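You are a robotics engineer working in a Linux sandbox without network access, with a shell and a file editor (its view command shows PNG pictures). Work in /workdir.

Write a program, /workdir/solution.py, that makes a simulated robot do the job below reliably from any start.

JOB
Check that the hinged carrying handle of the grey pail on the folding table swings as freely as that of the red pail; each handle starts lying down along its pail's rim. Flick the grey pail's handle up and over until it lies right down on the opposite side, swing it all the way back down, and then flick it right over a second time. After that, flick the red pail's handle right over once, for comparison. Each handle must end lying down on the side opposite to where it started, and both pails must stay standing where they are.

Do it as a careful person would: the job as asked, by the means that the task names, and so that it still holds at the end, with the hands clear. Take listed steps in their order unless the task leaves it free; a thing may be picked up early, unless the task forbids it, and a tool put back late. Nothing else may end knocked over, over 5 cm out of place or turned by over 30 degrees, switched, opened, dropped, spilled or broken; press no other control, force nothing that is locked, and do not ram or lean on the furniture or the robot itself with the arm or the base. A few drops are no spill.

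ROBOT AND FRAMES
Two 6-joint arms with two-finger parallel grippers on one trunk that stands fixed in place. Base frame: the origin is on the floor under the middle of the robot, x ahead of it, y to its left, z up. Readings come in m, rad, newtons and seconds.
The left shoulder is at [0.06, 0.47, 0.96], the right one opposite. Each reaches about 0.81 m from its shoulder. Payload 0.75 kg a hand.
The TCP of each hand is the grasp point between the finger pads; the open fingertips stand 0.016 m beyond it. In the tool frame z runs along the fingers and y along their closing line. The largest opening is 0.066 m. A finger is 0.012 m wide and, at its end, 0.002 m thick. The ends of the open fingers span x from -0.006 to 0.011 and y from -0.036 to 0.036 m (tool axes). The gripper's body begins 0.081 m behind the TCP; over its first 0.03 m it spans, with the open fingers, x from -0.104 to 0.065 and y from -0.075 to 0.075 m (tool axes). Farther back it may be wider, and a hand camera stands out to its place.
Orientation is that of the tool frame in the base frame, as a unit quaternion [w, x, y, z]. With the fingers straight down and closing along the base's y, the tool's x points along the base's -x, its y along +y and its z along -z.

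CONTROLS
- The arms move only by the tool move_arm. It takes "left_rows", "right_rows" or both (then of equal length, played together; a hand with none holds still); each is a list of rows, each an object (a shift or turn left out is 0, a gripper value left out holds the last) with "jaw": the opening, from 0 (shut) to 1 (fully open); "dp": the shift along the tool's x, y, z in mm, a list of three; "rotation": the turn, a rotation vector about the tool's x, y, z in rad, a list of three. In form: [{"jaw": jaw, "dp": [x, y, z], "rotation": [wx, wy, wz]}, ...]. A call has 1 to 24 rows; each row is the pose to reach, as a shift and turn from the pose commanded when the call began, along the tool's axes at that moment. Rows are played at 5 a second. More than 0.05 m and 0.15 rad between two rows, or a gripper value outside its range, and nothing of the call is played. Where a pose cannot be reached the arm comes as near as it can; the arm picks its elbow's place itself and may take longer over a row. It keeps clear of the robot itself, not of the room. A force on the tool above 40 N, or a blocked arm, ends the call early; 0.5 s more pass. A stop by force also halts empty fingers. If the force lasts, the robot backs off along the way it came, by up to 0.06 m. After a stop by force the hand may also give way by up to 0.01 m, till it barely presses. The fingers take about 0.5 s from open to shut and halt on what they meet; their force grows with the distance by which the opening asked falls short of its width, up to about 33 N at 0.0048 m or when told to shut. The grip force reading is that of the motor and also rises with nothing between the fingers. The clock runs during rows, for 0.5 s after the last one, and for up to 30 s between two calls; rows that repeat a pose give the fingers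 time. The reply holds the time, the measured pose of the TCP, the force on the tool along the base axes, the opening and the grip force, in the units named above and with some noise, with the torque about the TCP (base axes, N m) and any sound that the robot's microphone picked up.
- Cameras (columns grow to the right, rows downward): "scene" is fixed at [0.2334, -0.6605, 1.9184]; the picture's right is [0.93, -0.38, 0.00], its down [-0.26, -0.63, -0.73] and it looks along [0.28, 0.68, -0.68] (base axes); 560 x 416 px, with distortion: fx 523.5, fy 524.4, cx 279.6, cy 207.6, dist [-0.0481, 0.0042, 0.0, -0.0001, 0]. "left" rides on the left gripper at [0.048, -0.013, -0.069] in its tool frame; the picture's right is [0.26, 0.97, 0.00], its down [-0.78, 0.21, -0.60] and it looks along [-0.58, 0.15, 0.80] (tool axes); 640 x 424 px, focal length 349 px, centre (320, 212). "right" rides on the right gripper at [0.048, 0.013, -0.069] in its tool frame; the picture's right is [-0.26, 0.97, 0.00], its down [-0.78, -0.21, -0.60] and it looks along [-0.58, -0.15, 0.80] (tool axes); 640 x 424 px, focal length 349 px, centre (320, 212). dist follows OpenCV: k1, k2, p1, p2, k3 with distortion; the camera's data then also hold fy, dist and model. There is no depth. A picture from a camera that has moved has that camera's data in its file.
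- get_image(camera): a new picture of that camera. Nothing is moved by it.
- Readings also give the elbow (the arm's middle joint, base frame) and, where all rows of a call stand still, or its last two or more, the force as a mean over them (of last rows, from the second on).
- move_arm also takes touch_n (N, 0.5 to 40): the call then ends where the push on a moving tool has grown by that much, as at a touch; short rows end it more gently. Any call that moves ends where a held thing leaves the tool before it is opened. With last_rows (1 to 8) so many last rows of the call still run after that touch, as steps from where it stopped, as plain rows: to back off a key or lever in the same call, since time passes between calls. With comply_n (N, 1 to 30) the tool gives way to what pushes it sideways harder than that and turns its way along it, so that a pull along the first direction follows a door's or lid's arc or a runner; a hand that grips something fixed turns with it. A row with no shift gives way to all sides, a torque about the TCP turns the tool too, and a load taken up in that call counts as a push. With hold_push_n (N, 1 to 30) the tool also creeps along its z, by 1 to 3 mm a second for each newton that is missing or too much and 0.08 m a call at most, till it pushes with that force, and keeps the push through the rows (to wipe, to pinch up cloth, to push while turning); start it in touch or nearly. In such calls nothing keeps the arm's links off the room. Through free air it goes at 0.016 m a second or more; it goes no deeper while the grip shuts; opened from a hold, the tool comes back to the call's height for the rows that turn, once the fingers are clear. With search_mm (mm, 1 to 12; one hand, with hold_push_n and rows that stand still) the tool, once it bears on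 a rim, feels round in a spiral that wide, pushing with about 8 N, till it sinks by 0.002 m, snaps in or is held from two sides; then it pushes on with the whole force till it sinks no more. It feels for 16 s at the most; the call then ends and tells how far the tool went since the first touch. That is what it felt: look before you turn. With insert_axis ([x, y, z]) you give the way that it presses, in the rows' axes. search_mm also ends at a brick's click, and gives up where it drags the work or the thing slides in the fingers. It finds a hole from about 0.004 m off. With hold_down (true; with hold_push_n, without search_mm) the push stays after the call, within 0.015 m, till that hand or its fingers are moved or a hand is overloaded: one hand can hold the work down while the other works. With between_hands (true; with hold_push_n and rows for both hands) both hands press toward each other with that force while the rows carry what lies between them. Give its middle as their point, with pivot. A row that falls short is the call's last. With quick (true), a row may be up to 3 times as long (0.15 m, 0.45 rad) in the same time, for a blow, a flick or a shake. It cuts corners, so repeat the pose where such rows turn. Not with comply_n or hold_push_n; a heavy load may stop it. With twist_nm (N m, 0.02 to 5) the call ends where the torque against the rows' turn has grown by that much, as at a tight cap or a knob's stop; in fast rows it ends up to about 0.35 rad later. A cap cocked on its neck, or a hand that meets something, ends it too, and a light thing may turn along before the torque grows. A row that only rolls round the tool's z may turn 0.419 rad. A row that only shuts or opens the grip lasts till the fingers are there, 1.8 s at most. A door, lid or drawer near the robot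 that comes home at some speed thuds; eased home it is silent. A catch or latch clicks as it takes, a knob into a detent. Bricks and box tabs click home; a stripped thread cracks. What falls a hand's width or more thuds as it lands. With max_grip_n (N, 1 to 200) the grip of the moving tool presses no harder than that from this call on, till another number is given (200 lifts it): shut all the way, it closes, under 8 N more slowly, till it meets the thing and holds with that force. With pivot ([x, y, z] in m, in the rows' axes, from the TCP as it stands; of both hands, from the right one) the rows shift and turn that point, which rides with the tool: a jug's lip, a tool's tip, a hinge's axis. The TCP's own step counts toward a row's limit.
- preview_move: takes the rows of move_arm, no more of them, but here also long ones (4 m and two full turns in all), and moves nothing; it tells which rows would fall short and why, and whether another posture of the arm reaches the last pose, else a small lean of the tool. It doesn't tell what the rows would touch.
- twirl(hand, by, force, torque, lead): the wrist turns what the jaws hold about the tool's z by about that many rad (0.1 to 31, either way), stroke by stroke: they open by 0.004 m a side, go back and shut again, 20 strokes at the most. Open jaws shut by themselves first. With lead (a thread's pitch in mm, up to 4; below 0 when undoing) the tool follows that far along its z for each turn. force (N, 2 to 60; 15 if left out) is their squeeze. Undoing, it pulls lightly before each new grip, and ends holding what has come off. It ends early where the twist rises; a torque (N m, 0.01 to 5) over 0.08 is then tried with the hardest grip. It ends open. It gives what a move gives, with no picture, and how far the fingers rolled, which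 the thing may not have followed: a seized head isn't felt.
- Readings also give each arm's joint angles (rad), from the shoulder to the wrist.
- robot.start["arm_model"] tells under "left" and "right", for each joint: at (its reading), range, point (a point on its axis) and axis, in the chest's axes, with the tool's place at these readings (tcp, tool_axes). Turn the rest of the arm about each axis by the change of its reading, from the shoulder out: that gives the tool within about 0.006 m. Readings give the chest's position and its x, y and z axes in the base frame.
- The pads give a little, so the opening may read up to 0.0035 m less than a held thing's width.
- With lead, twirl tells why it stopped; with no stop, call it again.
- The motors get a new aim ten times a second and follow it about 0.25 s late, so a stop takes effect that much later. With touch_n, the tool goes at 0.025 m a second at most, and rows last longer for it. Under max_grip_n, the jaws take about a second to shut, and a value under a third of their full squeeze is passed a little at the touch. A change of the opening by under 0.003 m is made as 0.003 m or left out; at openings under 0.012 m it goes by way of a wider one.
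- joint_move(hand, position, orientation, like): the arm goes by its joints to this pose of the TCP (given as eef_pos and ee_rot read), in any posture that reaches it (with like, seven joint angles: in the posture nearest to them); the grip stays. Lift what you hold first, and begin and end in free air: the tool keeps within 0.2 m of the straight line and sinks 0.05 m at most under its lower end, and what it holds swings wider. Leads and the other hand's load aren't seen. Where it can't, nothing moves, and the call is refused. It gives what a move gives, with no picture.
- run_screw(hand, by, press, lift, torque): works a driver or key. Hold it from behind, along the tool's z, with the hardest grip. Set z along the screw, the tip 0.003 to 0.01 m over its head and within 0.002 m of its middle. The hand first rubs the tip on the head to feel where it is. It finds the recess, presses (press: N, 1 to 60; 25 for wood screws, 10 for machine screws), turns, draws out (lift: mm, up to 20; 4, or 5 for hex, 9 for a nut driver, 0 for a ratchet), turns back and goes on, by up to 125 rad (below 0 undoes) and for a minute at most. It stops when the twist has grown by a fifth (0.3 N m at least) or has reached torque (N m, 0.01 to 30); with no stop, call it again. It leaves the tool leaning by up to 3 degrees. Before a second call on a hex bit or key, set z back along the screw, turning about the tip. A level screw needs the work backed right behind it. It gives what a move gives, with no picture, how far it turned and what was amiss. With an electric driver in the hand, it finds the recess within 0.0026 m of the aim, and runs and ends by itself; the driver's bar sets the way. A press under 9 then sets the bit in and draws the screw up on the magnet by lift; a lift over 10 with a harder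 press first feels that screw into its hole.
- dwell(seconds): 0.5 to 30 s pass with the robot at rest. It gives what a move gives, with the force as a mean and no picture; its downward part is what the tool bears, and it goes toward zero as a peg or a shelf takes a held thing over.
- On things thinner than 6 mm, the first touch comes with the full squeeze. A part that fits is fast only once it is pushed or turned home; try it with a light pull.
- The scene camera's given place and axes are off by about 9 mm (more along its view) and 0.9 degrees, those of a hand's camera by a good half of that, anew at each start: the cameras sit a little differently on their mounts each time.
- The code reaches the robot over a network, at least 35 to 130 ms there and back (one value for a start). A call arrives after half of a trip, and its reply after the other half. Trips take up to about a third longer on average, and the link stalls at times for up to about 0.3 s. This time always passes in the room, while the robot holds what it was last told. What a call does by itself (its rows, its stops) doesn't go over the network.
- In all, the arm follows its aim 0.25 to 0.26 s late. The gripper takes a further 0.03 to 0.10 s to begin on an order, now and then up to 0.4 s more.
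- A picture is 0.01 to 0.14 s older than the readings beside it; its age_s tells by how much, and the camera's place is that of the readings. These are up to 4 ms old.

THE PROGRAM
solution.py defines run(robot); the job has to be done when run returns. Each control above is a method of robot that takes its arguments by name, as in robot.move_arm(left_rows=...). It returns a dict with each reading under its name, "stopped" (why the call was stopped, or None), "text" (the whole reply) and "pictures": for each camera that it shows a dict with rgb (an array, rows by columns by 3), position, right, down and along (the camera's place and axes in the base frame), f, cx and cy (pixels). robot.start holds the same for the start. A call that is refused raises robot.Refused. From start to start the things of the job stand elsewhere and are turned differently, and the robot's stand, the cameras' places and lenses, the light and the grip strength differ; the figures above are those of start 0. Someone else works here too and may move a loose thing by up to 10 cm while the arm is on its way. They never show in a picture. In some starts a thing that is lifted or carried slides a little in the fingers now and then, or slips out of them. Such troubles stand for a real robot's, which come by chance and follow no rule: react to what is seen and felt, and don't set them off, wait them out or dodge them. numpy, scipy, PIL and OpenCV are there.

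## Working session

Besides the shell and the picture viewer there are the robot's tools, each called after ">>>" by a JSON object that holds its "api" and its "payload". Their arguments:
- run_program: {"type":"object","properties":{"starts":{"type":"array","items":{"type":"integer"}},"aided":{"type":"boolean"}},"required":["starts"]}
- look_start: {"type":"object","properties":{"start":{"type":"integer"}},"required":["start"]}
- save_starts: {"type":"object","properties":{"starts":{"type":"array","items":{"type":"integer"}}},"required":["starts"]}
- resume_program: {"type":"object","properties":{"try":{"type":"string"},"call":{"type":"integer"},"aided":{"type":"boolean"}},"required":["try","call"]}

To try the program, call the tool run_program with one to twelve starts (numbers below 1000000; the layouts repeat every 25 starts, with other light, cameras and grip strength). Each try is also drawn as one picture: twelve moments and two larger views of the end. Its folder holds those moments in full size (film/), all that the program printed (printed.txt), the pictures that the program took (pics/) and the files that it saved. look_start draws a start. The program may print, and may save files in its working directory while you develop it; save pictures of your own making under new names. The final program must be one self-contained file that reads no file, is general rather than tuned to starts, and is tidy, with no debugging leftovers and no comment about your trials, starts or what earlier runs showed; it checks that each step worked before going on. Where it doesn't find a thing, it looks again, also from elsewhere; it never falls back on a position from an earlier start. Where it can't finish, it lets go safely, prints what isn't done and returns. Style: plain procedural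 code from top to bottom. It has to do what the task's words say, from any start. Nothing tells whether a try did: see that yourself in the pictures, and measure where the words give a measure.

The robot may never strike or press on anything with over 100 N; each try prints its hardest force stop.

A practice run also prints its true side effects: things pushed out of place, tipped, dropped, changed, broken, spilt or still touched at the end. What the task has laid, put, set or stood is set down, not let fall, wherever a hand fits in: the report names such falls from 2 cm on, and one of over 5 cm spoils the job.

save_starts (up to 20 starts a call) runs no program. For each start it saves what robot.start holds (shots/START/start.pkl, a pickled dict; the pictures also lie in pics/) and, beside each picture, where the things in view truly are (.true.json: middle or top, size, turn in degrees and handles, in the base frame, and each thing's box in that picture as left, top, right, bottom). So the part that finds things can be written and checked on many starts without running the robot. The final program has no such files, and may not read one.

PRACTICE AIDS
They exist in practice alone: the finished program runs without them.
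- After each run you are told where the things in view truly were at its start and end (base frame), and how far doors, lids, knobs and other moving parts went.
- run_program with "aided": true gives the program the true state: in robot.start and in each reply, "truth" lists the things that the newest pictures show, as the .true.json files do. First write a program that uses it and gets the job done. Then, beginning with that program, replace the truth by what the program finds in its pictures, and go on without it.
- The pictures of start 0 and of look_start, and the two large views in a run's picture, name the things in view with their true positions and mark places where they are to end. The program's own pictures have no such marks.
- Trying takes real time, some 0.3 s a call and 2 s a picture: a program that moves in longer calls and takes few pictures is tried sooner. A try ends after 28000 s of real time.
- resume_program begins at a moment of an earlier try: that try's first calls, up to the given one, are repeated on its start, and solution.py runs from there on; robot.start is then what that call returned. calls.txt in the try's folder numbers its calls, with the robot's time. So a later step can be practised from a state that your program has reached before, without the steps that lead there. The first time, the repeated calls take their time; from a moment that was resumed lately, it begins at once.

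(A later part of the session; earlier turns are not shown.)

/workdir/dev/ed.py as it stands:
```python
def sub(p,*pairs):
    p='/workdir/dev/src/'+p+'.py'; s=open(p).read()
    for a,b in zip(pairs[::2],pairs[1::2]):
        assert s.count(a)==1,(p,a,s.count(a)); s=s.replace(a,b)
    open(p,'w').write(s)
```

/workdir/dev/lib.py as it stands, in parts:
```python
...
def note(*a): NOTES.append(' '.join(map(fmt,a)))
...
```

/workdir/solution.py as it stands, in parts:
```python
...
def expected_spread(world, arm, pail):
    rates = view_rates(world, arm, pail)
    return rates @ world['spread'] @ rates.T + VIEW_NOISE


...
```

View /tmp/v.png

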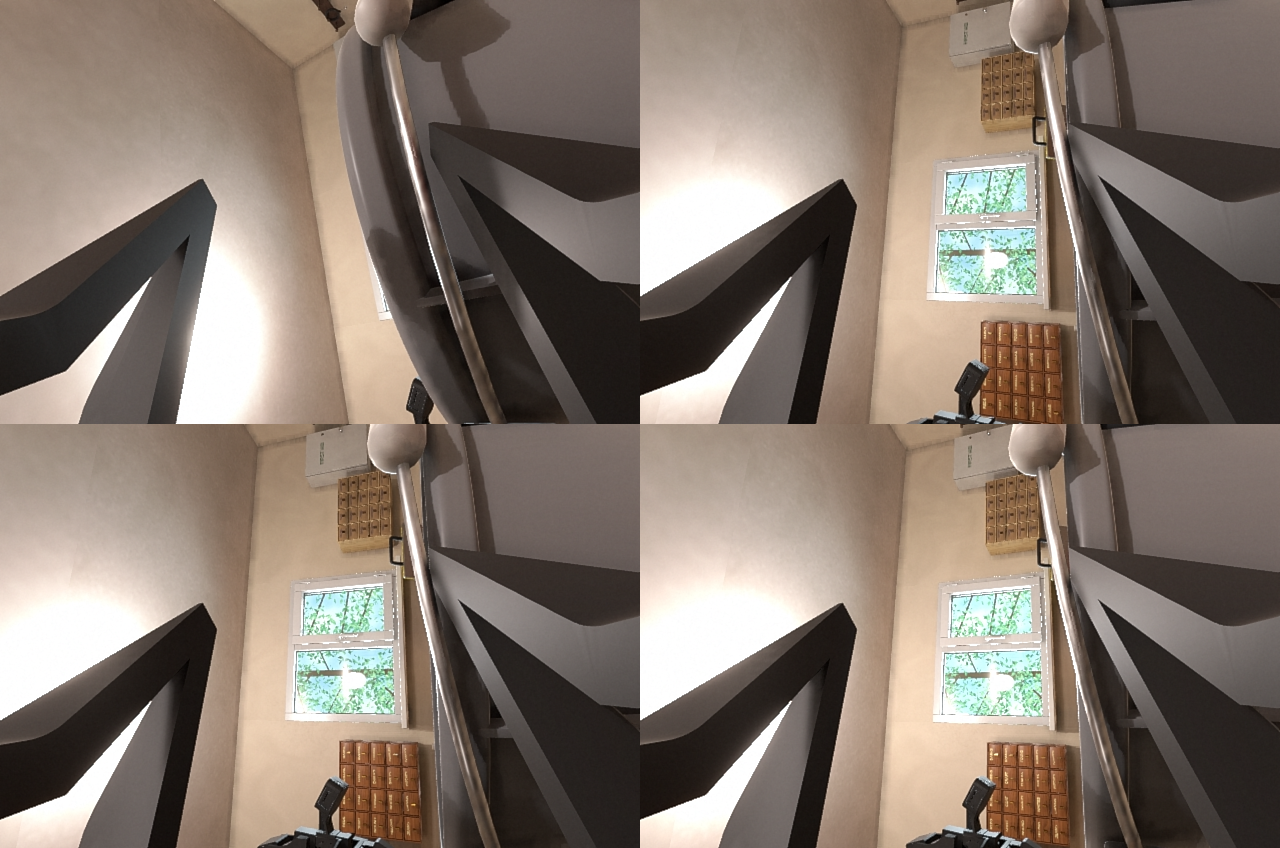

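```bash
cd /workdir; ls runs/036_start23/pics runs/036_start23/film | head -40; cat runs/031_start23/notes.txt | grep -v '^round\|^transit\|^turn' | cut -c1-230 | tail -70
```

```text
runs/036_start23/film:
00_293s.png
01_293s.png
02_310s.png
03_310s.png
04_327s.png
05_327s.png
06_349s.png
07_349s.png
08_369s.png
09_369s.png
10_377s.png
11_377s.png

runs/036_start23/pics:
175_right.json
175_right.png
176_right.json
176_right.png
#0 grey l found s0.21 T16 u7 a-3.0 pose [0.567 0.167 1.099] -54.0 err [ -0.   2.   2.  15.  42. -31.] | true -3.0 [0.563, 0.155, 1.1] -53
#0 red l found s0.22 T9 u5 a-3.0 pose [ 0.616 -0.192  1.102] 72.0 err [ -0.   2.   2.  12.  40. -31.] | true -3.0 [0.596, -0.201, 1.1] 74
PLAN grey 1 right (9.0 4.4) [-1-11] [50/50/51/51/42 41/37/30/25/31 18/20/26/16/10 d57]
angle -3.0 6.0 ends 6.0 -6.0 mid -2.6
#1 grey r inspect s0.25 T54 u0 a-3.0 pose [0.562 0.16  1.101] -53.3 err [  9.   1.   1.   0. -16. -33.] | true -3.0 [0.563, 0.155, 1.1] -53
angle -2.0 6.3 ends 6.3 -6.9 mid -1.534
#2 grey r inspect s0.25 T48 u0 a-3.0 pose [0.563 0.16  1.101] -53.4 err [ 10.   0.   0.  -1. -18. -31.] | true -3.0 [0.563, 0.155, 1.1] -53
PLAN grey 1 right (9.8 4.3) [-1-11] [50/50/52/52/44 40/37/30/27/35 18/19/23/10/5 d57]
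#3 grey r track s0.17 T17 u3 a-3.0 ekf r190.1 z-31.2 fit r190.1 z-31.1 drv[ 2.7 -3.5  0.4] | true -3.0 [0.563, 0.155, 1.1] -53
#4 grey r track s0.18 T26 u2 a-3.0 ekf r149.3 z-27.5 fit r149.3 z-27.3 drv[ 1.3 -0.9 -3.5] | true -3.0 [0.563, 0.155, 1.1] -53
#5 grey r track s0.18 T28 u1 a-3.0 ekf r130.4 z-17.7 fit r130.4 z-17.8 drv[-0.4 -1.   0.9] | true -3.0 [0.563, 0.155, 1.1] -53
#6 grey r track s0.21 T34 u0 a-3.0 ekf r122.0 z-7.9 fit r122.1 z-7.9 drv[0.1 0.5 0.9] | true -3.0 [0.563, 0.155, 1.1] -53
#7 grey r lift s0.21 T32 u2 a12.0 ekf r121.3 z19.2 fit r120.1 z18.5 drv[ 1.  -0.2 -2. ] | true 12.9 [0.563, 0.154, 1.1] -53
heights (16 15 14 14 14 18 23 13 21 23 8 16 21 18 14 9 13 13 18 22 12 17 32 29 7 8 13 5 12 2)
height 20.1
angle 183.0 6.7 ends -4.9 6.7 mid -2.5
#8 grey r inspect s0.29 T62 u0 a183.0 pose [0.558 0.158 1.103] -54.0 err [  7.  -2.  -7.  -1.  -7. -32.] | true 183.0 [0.561, 0.153, 1.1] -54
DONE
PLAN grey -1 left (1.999 3.6) [-111] [54/54/54/54/44 54/53/53/48/45 23/19/23/35/40 d52]
angle 181.0 2.6 ends -5.5 2.6 mid -3.9
#9 grey l inspect s0.23 T44 u0 a183.0 pose [0.555 0.16  1.103] -53.9 err [ 29.  -3.  -5. -23.  63.  -6.] | true 183.0 [0.561, 0.153, 1.1] -54
PLAN grey -1 left (1.976 3.6) [-111] [55/55/55/54/44 54/54/53/48/45 23/19/23/35/40 d52]
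#10 grey l track s0.13 T7 u2 a183.0 ekf r189.9 z-49.4 fit r189.9 z-48.2 drv[ 3.7  1.5 -0.7] | true 183.0 [0.561, 0.153, 1.1] -54
! track 0.129 1.766 7.3 0.016
angle 181.0 5.3 ends -4.7 5.3 mid -4.8
#11 grey l inspect s0.23 T45 u0 a183.0 pose [0.556 0.16  1.102] -53.9 err [ 29.  -3.  -4. -25.  63.  -5.] | true 183.0 [0.561, 0.153, 1.1] -54
PLAN grey -1 left (1.978 3.6) [-111] [55/55/54/54/44 54/54/53/48/45 23/19/23/35/40 d52]
#12 grey l track s0.12 T5 u2 a183.0 ekf r191.6 z-48.7 fit r191.7 z-48.5 drv[ 1.9  1.2 -1.3] | true 183.0 [0.561, 0.153, 1.1] -54
#13 grey l track s0.16 T16 u1 a183.0 ekf r153.2 z-29.8 fit r153.1 z-29.9 drv[-1.4  1.1  0.6] | true 183.0 [0.561, 0.153, 1.1] -54
#14 grey l track s0.17 T20 u3 a183.0 ekf r129.6 z-18.0 fit r129.3 z-18.1 drv[-0.2 -0.4  2.1] | true 183.0 [0.561, 0.153, 1.1] -54
#15 grey l track s0.19 T27 u0 a183.0 ekf r121.7 z-8.8 fit r121.6 z-8.8 drv[ 0.3 -1.   0.2] | true 183.0 [0.561, 0.153, 1.1] -54
#16 grey l lift s0.19 T26 u2 a167.5 ekf r121.1 z21.1 fit r119.8 z19.5 drv[-0.4 -0.6 -0.4] | true 167.0 [0.56, 0.154, 1.1] -55
heights (12 10 13 14 11 11 10 9 12 10 13 11 15 12 6 8 6 10 7 7 15 16 12 21 26 11 8 9 7 4)
height 22.3
angle -3.0 3.2 ends 3.2 -3.2 mid -4.7
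#17 grey l inspect s0.23 T43 u0 a-3.0 pose [0.552 0.16  1.102] -52.8 err [ 28.  -3.  -5. -22.  67.  -8.] | true -3.0 [0.558, 0.152, 1.1] -54
DONE
PLAN grey 1 right (9.6 4.3) [-1-11] [50/50/52/52/45 40/38/29/28/36 18/19/22/8/4 d57]
angle -3.0 8.1 ends 8.1 -4.9 mid -1.186
#18 grey r inspect s0.26 T51 u0 a-3.0 pose [0.552 0.159 1.103] -53.1 err [ 14.  -1.  -5.  -0.  -5. -32.] | true -3.0 [0.558, 0.152, 1.1] -54
PLAN grey 1 right (9.4 4.3) [-1-11] [50/50/52/52/45 40/38/29/29/36 18/19/22/8/4 d57]
#19 grey r track s0.18 T23 u3 a-3.0 ekf r190.8 z-38.1 fit r190.7 z-38.2 drv[ 2.2 -4.1 -1.7] | true -3.0 [0.558, 0.152, 1.1] -54
#20 grey r track s0.18 T28 u1 a-3.0 ekf r149.2 z-25.0 fit r149.2 z-25.1 drv[ 1.4 -0.9 -0.1] | true -3.0 [0.558, 0.152, 1.1] -54
#21 grey r track s0.19 T30 u1 a-3.0 ekf r128.9 z-18.1 fit r129.0 z-18.1 drv[0.5 0.2 0.2] | true -3.0 [0.558, 0.152, 1.1] -54
#22 grey r track s0.21 T32 u0 a-3.0 ekf r122.5 z-7.8 fit r122.6 z-7.7 drv[-0.8  0.1  0.8] | true -3.0 [0.558, 0.152, 1.1] -54
#23 grey r lift s0.19 T24 u1 a12.8 ekf r122.1 z19.8 fit r120.5 z19.0 drv[ 0.6 -1.1 -1.5] | true 13.2 [0.558, 0.15, 1.1] -54
heights (13 17 15 14 10 18 21 13 16 22 5 17 20 13 14 11 11 10 14 19 18 20 19 24 13 12 22 7 15 11)
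height 21.2
angle 183.0 5.3 ends -4.1 5.3 mid -1.668
#24 grey r inspect s0.29 T62 u0 a183.0 pose [0.549 0.158 1.103] -54.0 err [ 14.  -1.  -6.  -1.  -6. -30.] | true 183.0 [0.556, 0.15, 1.1] -55
DONE
PLAN red 1 right (45.2 1.792) [1-11] [45/49/55/55/54 40/42/42/52/55 18/18/19/17/18 d54]
angle -3.0 5.8 ends 5.8 -6.4 mid -1.076
#25 red r inspect s0.26 T59 u0 a-3.0 pose [ 0.595 -0.193  1.103] 74.7 err [ 13.  -2.  -6.  -4.  -6. -30.] | true -3.0 [0.596, -0.201, 1.1] 74
PLAN red 1 right (1138.5 1.327) [1-11] [46/50/55/55/54 42/45/45/52/55 17/18/19/17/19 d53]
#26 red r track s0.27 T17 u2 a-3.0 ekf r188.3 z-35.4 fit r188.2 z-35.4 drv[ 1.6 -0.2 -1.3] | true -3.0 [0.596, -0.201, 1.1] 74
#27 red r track s0.28 T24 u0 a-3.0 ekf r147.5 z-23.3 fit r147.6 z-23.3 drv[ 1.5 -1.7  0.4] | true -3.0 [0.596, -0.201, 1.1] 74
#28 red r track s0.28 T25 u1 a-3.0 ekf r129.5 z-17.7 fit r129.4 z-17.8 drv[1.1 0.6 0.3] | true -3.0 [0.596, -0.201, 1.1] 74
#29 red r track s0.26 T22 u1 a-3.0 ekf r121.2 z-10.0 fit r121.3 z-10.1 drv[ 1.2 -1.1 -1.1] | true -3.0 [0.596, -0.201, 1.1] 74
#30 red r lift s0.15 T7 u6 a15.8 ekf r121.2 z22.5 fit r122.7 z21.8 drv[-0.8 -0.1  1.1] | true 15.5 [0.596, -0.201, 1.1] 74
heights (1 0 -2 0 0 0 3 -2 -1 4 6 6 0 1 1 -1 2 1 3 0 2 1 -1 7 7 5 7 0 6 1)
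height 24.6
angle 183.0 7.9 ends -5.2 7.9 mid -1.971
#31 red r inspect s0.28 T54 u0 a183.0 pose [ 0.595 -0.194  1.102] 73.6 err [ 13.  -3.  -3.  -3.  -7. -32.] | true 183.0 [0.596, -0.2, 1.1] 73
DONE
```

```bash
cd /workdir/dev; cat build.py; echo ----; cat quiet.txt; echo ----; cat ed.py; echo ----; cat sm.py; echo ---; cat v2.py
```

```text
import sys,re
parts='a_head b_arm c_see c_shape c_cam c_find d_plan e_job'.split()
src=lambda n:open('/workdir/dev/src/%s.py'%n).read()
s=''.join(map(src,parts))
if sys.argv[1]=='final': s=re.sub(r'\n{4,}','\n\n\n','\n'.join(l for l in s.split('\n') if '#DEV' not in l))
else: s=s.replace('X, Y, Z = np.eye(3)\n','X, Y, Z = np.eye(3)\nLOG = []\nSTOPS = %s\n'%sys.argv[1],1)+src('z_dev')+(sys.argv[2] if len(sys.argv)>2 else '')
open('/workdir/solution.py','w').write(s)
----

import builtins
def print(*a):
    if a[0] == 'Done:': NOTES.append('DONE')
    else: builtins.print(*a)
----
def sub(p,*pairs):
    p='/workdir/dev/src/'+p+'.py'; s=open(p).read()
    for a,b in zip(pairs[::2],pairs[1::2]):
        assert s.count(a)==1,(p,a,s.count(a)); s=s.replace(a,b)
    open(p,'w').write(s)
----
import sys,re,glob,os,numpy as np
def summ(d,full):
    if not os.path.exists(d+'/notes.txt'): print(d,'no notes'); return
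    L=open(d+'/notes.txt').read().split('\n'); print('==',os.path.basename(d),open(d+'/printed.txt').read().count('Done:')+L.count('DONE'),'done')
    plan=None;cur=None;first={};last={}
    def tr(l):
        m=re.search(r'\| true (\S+) \[(.*?)\] (\S+)',l)
        return m and (float(m[1]),np.array(eval(m[2]))*1e3,float(m[3]))
    for l in L:
        w=l.split()
        if not w: continue
        if w[0]=='PLAN': plan=l
        elif w[0] in('STOP','Traceback','===','!') or 'Error' in l: print('   ',l[:230])
        elif w[0]=='height' and cur: cur['x']+=' h'+w[1]
        elif w[0][0]=='#':
            t=tr(l);c=w[1]
            if t:
                if c in last and not cur and np.hypot(*(t[1]-last[c][1])[:2])>5: print('    moved by other?',w[0],c,(t[1]-last[c][1]).round(),t[2]-last[c][2])
                first.setdefault(c,t); last[c]=t
            if w[3]=='track':
                if not cur: cur=dict(t=t,x='',n=w[0],s=[])
                cur['s'].append(float(w[4][1:])); cur['r']=re.search(r'ekf (r\S+)',l)[1]
                if float(w[6][1:])>20: cur['x']+=' '+w[6]
            elif w[3]=='lift' and cur: cur['x']+=' %s/%s'%(w[4],re.search(r'fit (r\S+)',l)[1])
            elif w[3][:3]=='arc' and cur and t and cur['t']: cur['x']+=' [%s:%.0f %.0fmm %+.0f]'%(w[3][3:],t[0] if cur['t'][0]<90 else 180-t[0],np.hypot(*(t[1]-cur['t'][1])[:2]),t[2]-cur['t'][2])
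            elif w[3]=='inspect':
                est=float(w[7][1:])
                if cur:
                    p=plan.split();way=re.findall(r'\[(.*?)\]',plan)
                    print(' ',cur['n'],p[1],p[2],p[3][0],way[0],' '.join(way[1].replace('.','').split()),'| s%.2f %s%s'%(min(cur['s']),cur['r'],cur['x']),'->a%.0f'%est,'true %.0f d%.0fmm %+.0f'%(t[0],np.hypot(*(t[1]-cur['t'][1])[:2]),t[2]-cur['t'][2]) if t and cur['t'] else '')
                    cur=None
                elif t and abs(est-t[0])>3: print('    angle off',w[0],c,est,t[0])
    print('  total',{c:('%.0fmm %+.0f'%(np.hypot(*(last[c][1]-first[c][1])[:2]),last[c][2]-first[c][2])) for c in first},'pics',max([int(l.split()[0][1:]) for l in L if l[:1]=='#'],default=0))
for a in sys.argv[1:]:
    for d in sorted(glob.glob('/workdir/runs/%s*'%a)): summ(d,0)
---
from lib import *
run=sys.argv[1]
L=pickle.load(open('/workdir/runs/%s/log.pkl'%run,'rb'))
P=[l for l in L if l['kind']=='pic']
rb=Rb(); rb.start=L[0]['start']
world=new_world(rb)
ims=[]
for i in map(int,sys.argv[2:]):
    l=P[i];arm=world['arms'][l['hand']=='right'];im=prepare(l['P'],arm['free'])
    f=l.get('fits',[None])[-1]
    if f and f['view'] is not None: o=draw(im,f['view'],pail_edges(f['view'][0],f['angle']))
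    else: o=(255*(l['P']['rgb'][:,:,::-1]/255.)**0.8).astype(np.uint8)
    cv2.putText(o,'#%d'%i,(5,20),0,0.6,(0,255,255),2); ims.append(o)
mont(ims,'/tmp/v.png',2)
```

```bash
cd /workdir/dev; cp -r src src_v5; python - <<'EOF'
from ed import sub
sub('z_dev',"    l['mount'] = arm['mount']\n","    l['mount'] = arm['mount']; l['spread'] = expected_spread(world, arm, pail); l['reach in'] = pail.get('reach in')\n")
EOF
cat quiet.txt > force.txt; cat >> force.txt <<'EOF'
FORCED = [0.0045, -0.0065, 0.006, 0.0045]
lead0, swing0 = lead_handle, swing_over
def swing_over(robot, world, pail):
    pail['force'] = FORCED.pop(0)
    return swing0(robot, world, pail)
def lead_handle(robot, world, pail, side, way):
    pail['reach in'] += pail.pop('force', 0)
    note('! reach in', pail['reach in'] * 1000)
    return lead0(robot, world, pail, side, way)
EOF
python build.py 0 "$(cat force.txt)"; tail -12 ../solution.py
```

```text
def print(*a):
    if a[0] == 'Done:': NOTES.append('DONE')
    else: builtins.print(*a)
FORCED = [0.0045, -0.0065, 0.006, 0.0045]
lead0, swing0 = lead_handle, swing_over
def swing_over(robot, world, pail):
    pail['force'] = FORCED.pop(0)
    return swing0(robot, world, pail)
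def lead_handle(robot, world, pail, side, way):
    pail['reach in'] += pail.pop('force', 0)
    note('! reach in', pail['reach in'] * 1000)
    return lead0(robot, world, pail, side, way)
```

>>> {"api": "run_program", "payload": {"starts": [23,1,5,6,11,18], "aided": true}}

```text
start 23: the program ran to its end; ended at 956 s after 408 calls; force stops 0; side effects: none; picture: runs/037_start23/film.png
truly, at the start (base frame, m): well pail handle middle [0.632, 0.062, 1.094], turned to 93.0 degrees (shut 93.0, open -93.0); flush pail handle middle [0.628, -0.09, 1.094], turned to 93.0 degrees (shut 93.0, open -93.0); flush pail middle [0.596, -0.201, 1.0], turned 164.0 degrees; well pail middle [0.563, 0.155, 1.0], turned 37.0 degrees
truly, at the end (base frame, m): well pail handle middle [0.487, 0.218, 1.094], turned to -93.0 degrees (shut 93.0, open -93.0); flush pail handle middle [0.561, -0.31, 1.094], turned to -93.0 degrees (shut 93.0, open -93.0); flush pail middle [0.59, -0.198, 1.0], turned 166.0 degrees
truly, parts that move: well pail handle turns from 93 (shut) to -93 (open) degrees: 93 at the start, -93 to 93 on the way, -93 at the end; flush pail handle turns from 93 (shut) to -93 (open) degrees: 93 at the start, -93 to 93 on the way, -93 at the end; soap bar drawer slides from 0 (shut) to 270 (open) mm: 0 at the start, 0 to 0 on the way, 0 at the end

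start 1: the program ran to its end; ended at 573 s after 247 calls; force stops 0; side effects: none; picture: runs/037_start1/film.png
truly, at the start (base frame, m): well pail handle middle [0.626, 0.164, 1.094], turned to 93.0 degrees (shut 93.0, open -93.0); flush pail handle middle [0.664, -0.125, 1.094], turned to 93.0 degrees (shut 93.0, open -93.0); well pail middle [0.512, 0.146, 1.0], turned 99.0 degrees; flush pail middle [0.55, -0.143, 1.0], turned 99.0 degrees
truly, at the end (base frame, m): well pail handle middle [0.412, 0.154, 1.094], turned to -93.0 degrees (shut 93.0, open -93.0); flush pail handle middle [0.438, -0.168, 1.094], turned to -93.0 degrees (shut 93.0, open -93.0); well pail middle [0.527, 0.169, 1.0], turned 97.0 degrees; flush pail middle [0.553, -0.158, 1.0], turned 95.0 degrees
truly, parts that move: well pail handle turns from 93 (shut) to -93 (open) degrees: 93 at the start, -93 to 93 on the way, -93 at the end; flush pail handle turns from 93 (shut) to -93 (open) degrees: 93 at the start, -93 to 93 on the way, -93 at the end; moth block drawer slides from 0 (shut) to 270 (open) mm: 0 at the start, 0 to 0 on the way, 0 at the end; soap bar drawer slides from 0 (shut) to 270 (open) mm: 0 at the start, 0 to 0 on the way, 0 at the end

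start 5: the program ran to its end; ended at 626 s after 261 calls; force stops 0; side effects: well pail was pushed out of place; picture: runs/037_start5/film.png
truly, at the start (base frame, m): well pail handle middle [0.629, 0.154, 1.094], turned to 93.0 degrees (shut 93.0, open -93.0); flush pail handle middle [0.665, -0.209, 1.094], turned to 93.0 degrees (shut 93.0, open -93.0); well pail middle [0.518, 0.188, 1.0], turned 73.0 degrees; flush pail middle [0.552, -0.184, 1.0], turned 78.0 degrees
truly, at the end (base frame, m): well pail handle middle [0.437, 0.264, 1.094], turned to -93.0 degrees (shut 93.0, open -93.0); flush pail handle middle [0.438, -0.158, 1.094], turned to -93.0 degrees (shut 93.0, open -93.0); well pail middle [0.551, 0.283, 1.0], turned 99.0 degrees; flush pail middle [0.551, -0.185, 1.0], turned 77.0 degrees
truly, parts that move: well pail handle turns from 93 (shut) to -93 (open) degrees: 93 at the start, -93 to 93 on the way, -93 at the end; flush pail handle turns from 93 (shut) to -93 (open) degrees: 93 at the start, -93 to 93 on the way, -93 at the end; soap bar drawer slides from 0 (shut) to 270 (open) mm: 0 at the start, 0 to 0 on the way, 0 at the end

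start 6: the program ran to its end; ended at 541 s after 221 calls; force stops 0; side effects: none; picture: runs/037_start6/film.png
truly, at the start (base frame, m): well pail handle middle [0.686, 0.119, 1.094], turned to 93.0 degrees (shut 93.0, open -93.0); flush pail handle middle [0.647, -0.198, 1.094], turned to 93.0 degrees (shut 93.0, open -93.0); flush pail middle [0.532, -0.187, 1.0], turned 85.0 degrees
truly, at the end (base frame, m): well pail handle middle [0.437, 0.144, 1.094], turned to -93.0 degrees (shut 93.0, open -93.0); flush pail handle middle [0.42, -0.181, 1.094], turned to -93.0 degrees (shut 93.0, open -93.0); flush pail middle [0.535, -0.193, 1.0], turned 84.0 degrees; well pail middle [0.55, 0.17, 1.0], turned 103.0 degrees
truly, parts that move: well pail handle turns from 93 (shut) to -93 (open) degrees: 93 at the start, -93 to 93 on the way, -93 at the end; flush pail handle turns from 93 (shut) to -93 (open) degrees: 93 at the start, -93 to 93 on the way, -93 at the end; moth block drawer slides from 0 (shut) to 270 (open) mm: 0 at the start, 0 to 0 on the way, 0 at the end; soap bar drawer slides from 0 (shut) to 270 (open) mm: 0 at the start, 0 to 0 on the way, 0 at the end

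start 11: the program ran to its end; ended at 1041 s after 408 calls; force stops 0; side effects: none; picture: runs/037_start11/film.png
truly, at the start (base frame, m): well pail handle middle [0.518, -0.002, 1.094], turned to 93.0 degrees (shut 93.0, open -93.0); flush pail handle middle [0.57, -0.224, 1.094], turned to 93.0 degrees (shut 93.0, open -93.0); flush pail middle [0.458, -0.196, 1.0], turned 76.0 degrees; well pail middle [0.5, 0.112, 1.0], turned 9.0 degrees
truly, at the end (base frame, m): well pail handle middle [0.456, 0.209, 1.094], turned to -93.0 degrees (shut 93.0, open -93.0); flush pail handle middle [0.349, -0.172, 1.094], turned to -93.0 degrees (shut 93.0, open -93.0); flush pail middle [0.461, -0.204, 1.0], turned 74.0 degrees; well pail middle [0.471, 0.095, 1.0], turned 8.0 degrees
truly, parts that move: well pail handle turns from 93 (shut) to -93 (open) degrees: 93 at the start, -93 to 93 on the way, -93 at the end; flush pail handle turns from 93 (shut) to -93 (open) degrees: 93 at the start, -93 to 93 on the way, -93 at the end; moth block drawer slides from 0 (shut) to 270 (open) mm: 0 at the start, 0 to 0 on the way, 0 at the end

start 18: the program ran to its end; ended at 445 s after 194 calls; force stops 0; side effects: none; picture: runs/037_start18/film.png
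truly, at the start (base frame, m): well pail handle middle [0.681, 0.208, 1.094], turned to 93.0 degrees (shut 93.0, open -93.0); flush pail handle middle [0.638, -0.133, 1.094], turned to 93.0 degrees (shut 93.0, open -93.0); well pail middle [0.566, 0.197, 1.0], turned 96.0 degrees; flush pail middle [0.523, -0.124, 1.0], turned 86.0 degrees
truly, at the end (base frame, m): well pail handle middle [0.467, 0.205, 1.094], turned to -93.0 degrees (shut 93.0, open -93.0); flush pail handle middle [0.411, -0.12, 1.094], turned to -93.0 degrees (shut 93.0, open -93.0); well pail middle [0.576, 0.245, 1.0], turned 110.0 degrees; flush pail middle [0.526, -0.13, 1.0], turned 85.0 degrees
truly, parts that move: well pail handle turns from 93 (shut) to -93 (open) degrees: 93 at the start, -93 to 93 on the way, -93 at the end; flush pail handle turns from 93 (shut) to -93 (open) degrees: 93 at the start, -93 to 93 on the way, -93 at the end; moth block drawer slides from 0 (shut) to 270 (open) mm: 0 at the start, 0 to 0 on the way, 0 at the end
```

```bash
cd /workdir/dev; cp final_1.py ../solution.py; python sm.py 037 | sed 's/[0-9\/-]\{12,\} [0-9\/-]\{12,\} [0-9\/-]\{9,\}//' | cut -c1-170
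```

```text
== 037_start1 4 done
    ! reach in 4.5
  #2 grey 1 l 1-11  d52 | s0.24 r117.4 s0.27/r119.0 h20.0 ->a183 true 183 d2mm +1
    ! reach in -6.5
  #8 grey -1 l 1-11  d52 | s0.19 r129.2 s0.26/r128.1 h-5.4 ->a183 true 183 d0mm +0
    ! reach in -5.0
  #14 grey -1 l 1-11  d52 | s0.20 r127.7 s0.26/r128.2 h-5.4 ->a183 true 183 d1mm +0
    ! reach in -3.5
  #20 grey -1 l 1-11  d52 | s0.20 r126.7 s0.25/r124.4 h-5.4 ->a183 true 183 d1mm -1
    ! reach in -2.000
  #26 grey -1 l 1-11  d52 | s0.19 r124.8 s0.22/r123.6 h22.3 ->a183 true 183 d4mm -2
    ! reach in -1.000
  #32 grey -1 l 1-11  d52 | s0.20 r123.8 s0.23/r120.7 h22.3 ->a-3 true -3 d3mm -1
    ! reach in 6.0
  #38 grey 1 l 1-11  d52 | s0.23 r117.3 s0.24/r115.7 h9.8 ->a-3 true -3 d5mm +1
    ! reach in 4.5
  #44 grey 1 l 1-11  d52 | s0.22 r118.1 s0.22/r119.0 h9.8 ->a-3 true -3 d6mm +0
    ! reach in 3.0
  #50 grey 1 l 1-11  d52 | s0.23 r118.3 s0.11/r116.0 h8.7 ->a-3 true -3 d11mm +0
    ! reach in 1.500
  #56 grey 1 l 1-11  d53 | s0.23 r120.6 s0.27/r119.2 h22.3 ->a183 true 183 d2mm +0
    ! reach in 4.5
  #65 red 1 r -111  d59 | s0.24 r118.1 s0.25/r119.0 h10.3 ->a-3 true -3 d5mm -2
    ! reach in 3.0
  #71 red 1 r -111  d59 | s0.25 r118.7 s0.29/r118.4 h10.2 ->a-3 true -3 d8mm +0
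    ! reach in 1.500
  #77 red 1 r -111  d59 | s0.26 r120.7 s0.22/r121.7 h22.4 ->a183 true 183 d4mm -2
  total {'grey': '27mm -2', 'red': '15mm -4'} pics 82
== 037_start11 4 done
    ! reach in 4.5
    ! track 0.118 0.378 -2.6 0.008
  #3 grey 1 r -1-11  d55 | s0.12 r194.4 ->a-3 true -3 d0mm +0
    ! reach in 4.5
  #5 grey 1 r -1-11  d55 | s0.11 r118.0 s0.16/r112.1 h10.1 ->a-3 true -3 d3mm +0
    ! reach in 3.0
  #11 grey 1 r -1-11  d57 | s0.16 r119.9 s0.19/r121.1 h11.1 ->a-3 true -3 d5mm +0
    ! reach in 1.500
  #17 grey 1 r -1-11  d56 | s0.17 r121.0 s0.21/r119.2 h20.1 ->a183 true 183 d1mm -1
    ! reach in -6.5
  #24 grey -1 l -111  d51 | s0.16 r129.3 s0.21/r131.3 h12.0 ->a183 true 183 d0mm +0
    ! reach in -8.0
  #30 grey -1 l -111  d51 | s0.15 r129.5 s0.21/r129.0 h-5.4 ->a183 true 183 d0mm +0
    ! reach in -6.5
  #36 grey -1 l -111  d51 | s0.15 r128.2 s0.22/r131.7 h8.5 ->a183 true 183 d0mm +0
    ! reach in -8.0
  #42 grey -1 l -111  d51 | s0.15 r129.4 s0.21/r134.8 h8.5 ->a183 true 183 d0mm +0
    ! reach in -9.5
  #48 grey -1 l -111  d51 | s0.15 r131.8 s0.20/r131.0 h-5.4 ->a183 true 183 d0mm +0
    ! reach in -8.0
  #54 grey -1 l -111  d51 | s0.15 r130.5 s0.21/r129.0 h-5.4 ->a183 true 183 d0mm +0
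    ! reach in -6.5
  #60 grey -1 l -111  d51 | s0.15 r127.8 s0.21/r134.0 h-5.4 ->a183 true 183 d0mm +0
    ! reach in -5.0
  #66 grey -1 l -111  d51 | s0.15 r126.9 s0.21/r126.1 h-5.4 ->a183 true 183 d0mm +0
    ! reach in -3.5
  #72 grey -1 l -111  d51 | s0.15 r125.7 s0.20/r124.6 h-5.4 ->a183 true 183 d0mm +0
    ! reach in -2.0
  #78 grey -1 l -111  d51 | s0.16 r123.9 s0.16/r126.9 h21.1 ->a183 true 183 d2mm +1
    ! reach in -1.000
  #84 grey -1 l -111  d51 | s0.15 r123.1 s0.16/r121.4 h21.1 ->a-3 true -3 d4mm +2
    ! reach in 6.0
  #90 grey 1 l -1-11  d55 | s0.24 r117.7 s0.24/r117.2 h9.7 ->a-3 true -3 d6mm -2
    ! reach in 4.5
  #96 grey 1 l -1-11  d55 | s0.23 r119.7 s0.20/r119.0 h9.7 ->a-3 true -3 d7mm -1
    ! reach in 3.0
  #102 grey 1 l -1-11  d54 | s0.24 r119.6 s0.21/r119.4 h9.7 ->a-3 true -3 d9mm -1
    ! reach in 1.500
  #108 grey 1 l -1-11  d55 | s0.24 r120.1 s0.20/r120.9 h19.4 ->a183 true 183 d1mm +0
    ! reach in 4.5
  #115 red 1 r -111  d51 | s0.25 r117.7 s0.21/r116.4 h12.0 ->a-3 true -3 d4mm +0
    ! reach in 3.0
  #121 red 1 r -111  d51 | s0.23 r120.3 s0.20/r117.4 h13.1 ->a-3 true -3 d3mm -1
    ! reach in 1.500
  #127 red 1 r -111  d51 | s0.22 r120.7 s0.24/r119.3 h21.1 ->a183 true 183 d1mm -1
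  total {'grey': '34mm -2', 'red': '9mm -2'} pics 132
== 037_start18 4 done
    ! reach in 4.5
    ! inspect moved [ 0.059 -0.041 -0.    -0.004 -0.003 -0.266]
  #2 grey 1 l 1-11  d55 | s0.26 r117.2 s0.12/r115.5 h-3.5 ->a-3 true -3 d38mm +14
    ! reach in 6.0
  #8 grey 1 l 1-11  d52 | s0.27 r115.5 s0.27/r115.5 h9.8 ->a-3 true -3 d5mm +1
    ! reach in 4.5
  #14 grey 1 l 1-11  d52 | s0.25 r119.0 s0.28/r117.0 h26.8 ->a183 true 183 d1mm +1
    ! reach in -6.5
  #20 grey -1 l 1-11  d52 | s0.23 r129.7 s0.25/r128.4 h-5.4 ->a183 true 183 d0mm +0
    ! reach in -5.0
  #26 grey -1 l 1-11  d52 | s0.22 r128.1 s0.24/r127.1 h-5.4 ->a183 true 183 d1mm +0
    ! reach in -3.5
  #32 grey -1 l 1-11  d52 | s0.23 r126.4 s0.26/r127.4 h-0.729 ->a183 true 183 d2mm -1
    ! reach in -2.000
  #38 grey -1 l 1-11  d52 | s0.24 r125.3 s0.24/r121.7 h22.3 ->a-3 true -3 d3mm -2
    ! reach in 6.0
  #44 grey 1 l 1-11  d53 | s0.26 r115.6 s0.28/r118.6 h18.9 ->a183 true 183 d3mm +1
    ! reach in 4.5
  #53 red 1 r -111  d54 | s0.24 r116.5 s0.24/r115.8 h9.9 ->a-3 true -3 d6mm +0
    ! reach in 3.0
  #59 red 1 r -111  d54 | s0.23 r118.7 s0.25/r118.7 h23.4 ->a183 true 183 d1mm +0
  total {'grey': '49mm +14', 'red': '7mm +0'} pics 64
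== 037_start23 4 done
    ! reach in 4.5
  #3 grey 1 r -1-11  d57 | s0.18 r118.4 s0.22/r119.4 h9.9 ->a-3 true -3 d5mm -1
    ! reach in 3.0
  #9 grey 1 r -1-11  d57 | s0.18 r118.9 s0.22/r119.3 h9.9 ->a-3 true -3 d8mm +1
    ! reach in 1.500
  #15 grey 1 r -1-11  d57 | s0.16 r121.8 s0.22/r121.4 h20.1 ->a183 true 183 d3mm -2
    ! reach in -6.5
  #21 grey -1 r -1-11  d57 | s0.24 r129.2 s0.27/r129.4 h7.7 ->a183 true 183 d0mm +0
    ! reach in -8.0
  #27 grey -1 r -1-11  d57 | s0.25 r130.4 s0.21/r129.5 h-4.8 ->a183 true 183 d0mm +0
    ! reach in -6.5
  #33 grey -1 r -1-11  d57 | s0.25 r129.6 s0.21/r128.8 h-4.8 ->a183 true 183 d0mm +0
    ! reach in -5.0
  #39 grey -1 r -1-11  d57 | s0.24 r127.3 s0.25/r129.6 h5.5 ->a183 true 183 d1mm +0
    ! reach in -6.5
  #45 grey -1 r -1-11  d56 | s0.25 r130.0 s0.22/r128.1 h-4.8 ->a183 true 183 d0mm +0
    ! reach in -5.0
  #51 grey -1 r -1-11  d57 | s0.25 r127.9 s0.24/r127.6 h6.6 ->a183 true 183 d0mm +0
    ! reach in -6.5
  #57 grey -1 r -1-11  d56 | s0.24 r125.7 s0.23/r128.4 h6.6 ->a183 true 183 d0mm +0
    ! reach in -8.0
  #63 grey -1 r -1-11  d56 | s0.25 r131.7 s0.21/r130.1 h-4.8 ->a183 true 183 d0mm +0
    ! reach in -6.5
  #69 grey -1 r -1-11  d57 | s0.23 r128.6 s0.22/r127.8 h-4.8 ->a183 true 183 d0mm +0
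    ! reach in -5.0
  #75 grey -1 r -1-11  d57 | s0.25 r128.3 s0.23/r119.7 h-1.384 ->a183 true 183 d0mm +0
    ! reach in -3.5
  #81 grey -1 r -1-11  d57 | s0.26 r126.5 s0.25/r128.0 h17.9 ->a183 true 183 d0mm +0
    ! reach in -2.5
  #87 grey -1 r -1-11  d56 | s0.27 r125.0 s0.27/r125.8 h21.2 ->a-3 true -3 d1mm +1
    ! reach in 6.0
  #93 grey 1 r -1-11  d56 | s0.15 r116.4 s0.21/r119.2 h7.7 ->a-3 true -3 d3mm +0
    ! reach in 4.5
  #99 grey 1 r -1-11  d56 | s0.17 r117.2 s0.22/r121.2 h10.0 ->a-3 true -3 d5mm +0
    ! reach in 3.0
    ! track 0.188 1.586 15.0 0.007
  #105 grey 1 r -1-11  d56 | s0.16 r118.1 ->a-3 true -3 d0mm +0
    ! reach in 3.0
  #110 grey 1 r -1-11  d56 | s0.17 r119.3 s0.23/r121.7 h10.0 ->a-3 true -3 d8mm +1
    ! reach in 1.500
  #116 grey 1 r -1-11  d57 | s0.18 r121.0 s0.24/r122.2 h21.3 ->a183 true 183 d1mm -1
    ! reach in 4.5
  #123 red 1 r 1-11  d53 | s0.21 r117.0 s0.24/r118.1 h11.3 ->a-3 true -3 d7mm +0
    ! reach in 3.0
  #129 red 1 r 1-11  d53 | s0.22 r118.3 s0.25/r121.9 h19.1 ->a183 true 183 d2mm +2
  total {'grey': '31mm -1', 'red': '7mm +2'} pics 134
== 037_start5 4 done
    ! reach in 4.5
  #2 grey 1 l 1-11  d59 | s0.18 r117.7 s0.11/r115.7 h6.9 ->a-3 true -3 d9mm +3
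    ! reach in 3.0
    ! inspect moved [ 0.117 -0.074  0.001 -0.     0.003 -0.444]
  #9 grey 1 l 1-11  d59 | s0.18 r119.9 s0.08/r117.1 h-2.2 ->a-3 true -3 d60mm +25
    ! reach in 4.5
  #15 grey 1 l 1-11  d53 | s0.20 r117.7 s0.18/r116.6 h11.0 ->a-3 true -3 d8mm +1
    ! reach in 3.0
  #21 grey 1 l 1-11  d53 | s0.21 r119.8 s0.22/r119.3 h18.9 ->a183 true 183 d1mm +1
    ! reach in -6.5
  #27 grey -1 l 1-11  d52 | s0.15 r127.7 s0.22/r129.9 h-5.4 ->a183 true 183 d0mm +0
    ! reach in -5.0
  #33 grey -1 l 1-11  d52 | s0.14 r127.3 s0.22/r128.3 h-5.4 ->a183 true 183 d1mm +0
    ! reach in -3.5
  #39 grey -1 l 1-11  d52 | s0.15 r126.6 s0.18/r124.5 h22.3 ->a183 true 183 d2mm -1
    ! reach in -2.5
  #45 grey -1 l 1-11  d52 | s0.15 r124.0 s0.18/r124.4 h21.1 ->a183 true 183 d6mm -4
    ! reach in -1.500
  #51 grey -1 l 1-11  d52 | s0.14 r123.7 s0.18/r121.9 h21.1 ->a-3 true -3 d2mm -1
    ! reach in 6.0
  #57 grey 1 l 1-11  d54 | s0.19 r116.3 s0.13/r112.3 h4.3 ->a-3 true -3 d5mm +1
    ! reach in 4.5
  #63 grey 1 l 1-11  d54 | s0.20 r117.6 s0.13/r114.0 h13.4 ->a-3 true -3 d8mm +1
    ! reach in 3.0
  #69 grey 1 l 1-11  d54 | s0.21 r119.1 s0.22/r119.1 h16.8 ->a183 true 183 d4mm +0
    ! reach in 4.5
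    ! track 0.174 1.301 11.0 0.006
  #78 red 1 r -111  d53 | s0.17 r124.9 ->a-3 true -3 d0mm +0
    ! reach in 4.5
  #82 red 1 r -111  d53 | s0.22 r117.8 s0.25/r119.5 h20.1 ->a183 true 183 d1mm -1
  total {'grey': '101mm +26', 'red': '1mm -1'} pics 87
== 037_start6 4 done
    ! reach in 4.5
  #2 grey 1 l 1-11  d78 | s0.26 r115.7 s0.14/r119.2 h7.1 ->a-3 true -3 d6mm +0
    ! reach in 3.0
    ! inspect moved [ 0.201 -0.027  0.     0.002 -0.004 -0.521]
  #8 grey 1 l 1-11  d81 | s0.29 r120.1 s0.14/r117.9 h17.1 ->a-3 true -3 d33mm +31
    ! reach in 4.0
  #14 grey 1 l 1-11  d53 | s0.20 r118.7 s0.27/r118.8 h18.9 ->a183 true 183 d1mm +1
    ! reach in -6.5
  #20 grey -1 l 1-11  d52 | s0.18 r129.6 s0.24/r128.3 h-5.4 ->a183 true 183 d0mm +0
    ! reach in -5.0
  #26 grey -1 l 1-11  d52 | s0.17 r129.2 s0.24/r127.1 h-5.4 ->a183 true 183 d1mm +0
    ! reach in -3.5
  #32 grey -1 l 1-11  d52 | s0.18 r126.7 s0.21/r124.2 h22.3 ->a183 true 183 d1mm -1
    ! reach in -2.5
  #38 grey -1 l 1-11  d52 | s0.18 r124.9 s0.20/r122.7 h22.3 ->a-3 true -3 d4mm -2
    ! reach in 6.0
  #44 grey 1 l 1-11  d53 | s0.22 r116.6 s0.23/r117.4 h13.3 ->a-3 true -3 d2mm +1
    ! reach in 4.5
  #50 grey 1 l 1-11  d53 | s0.22 r118.3 s0.28/r119.2 h20.1 ->a183 true 183 d1mm +1
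    ! reach in 4.5
  #60 red 1 r -111  d53 | s0.26 r116.9 s0.25/r118.1 h11.1 ->a-3 true -3 d6mm -1
    ! reach in 3.0
  #66 red 1 r -111  d54 | s0.28 r118.4 s0.27/r119.1 h24.6 ->a183 true 183 d1mm +0
  total {'grey': '31mm +31', 'red': '7mm -1'} pics 71
```

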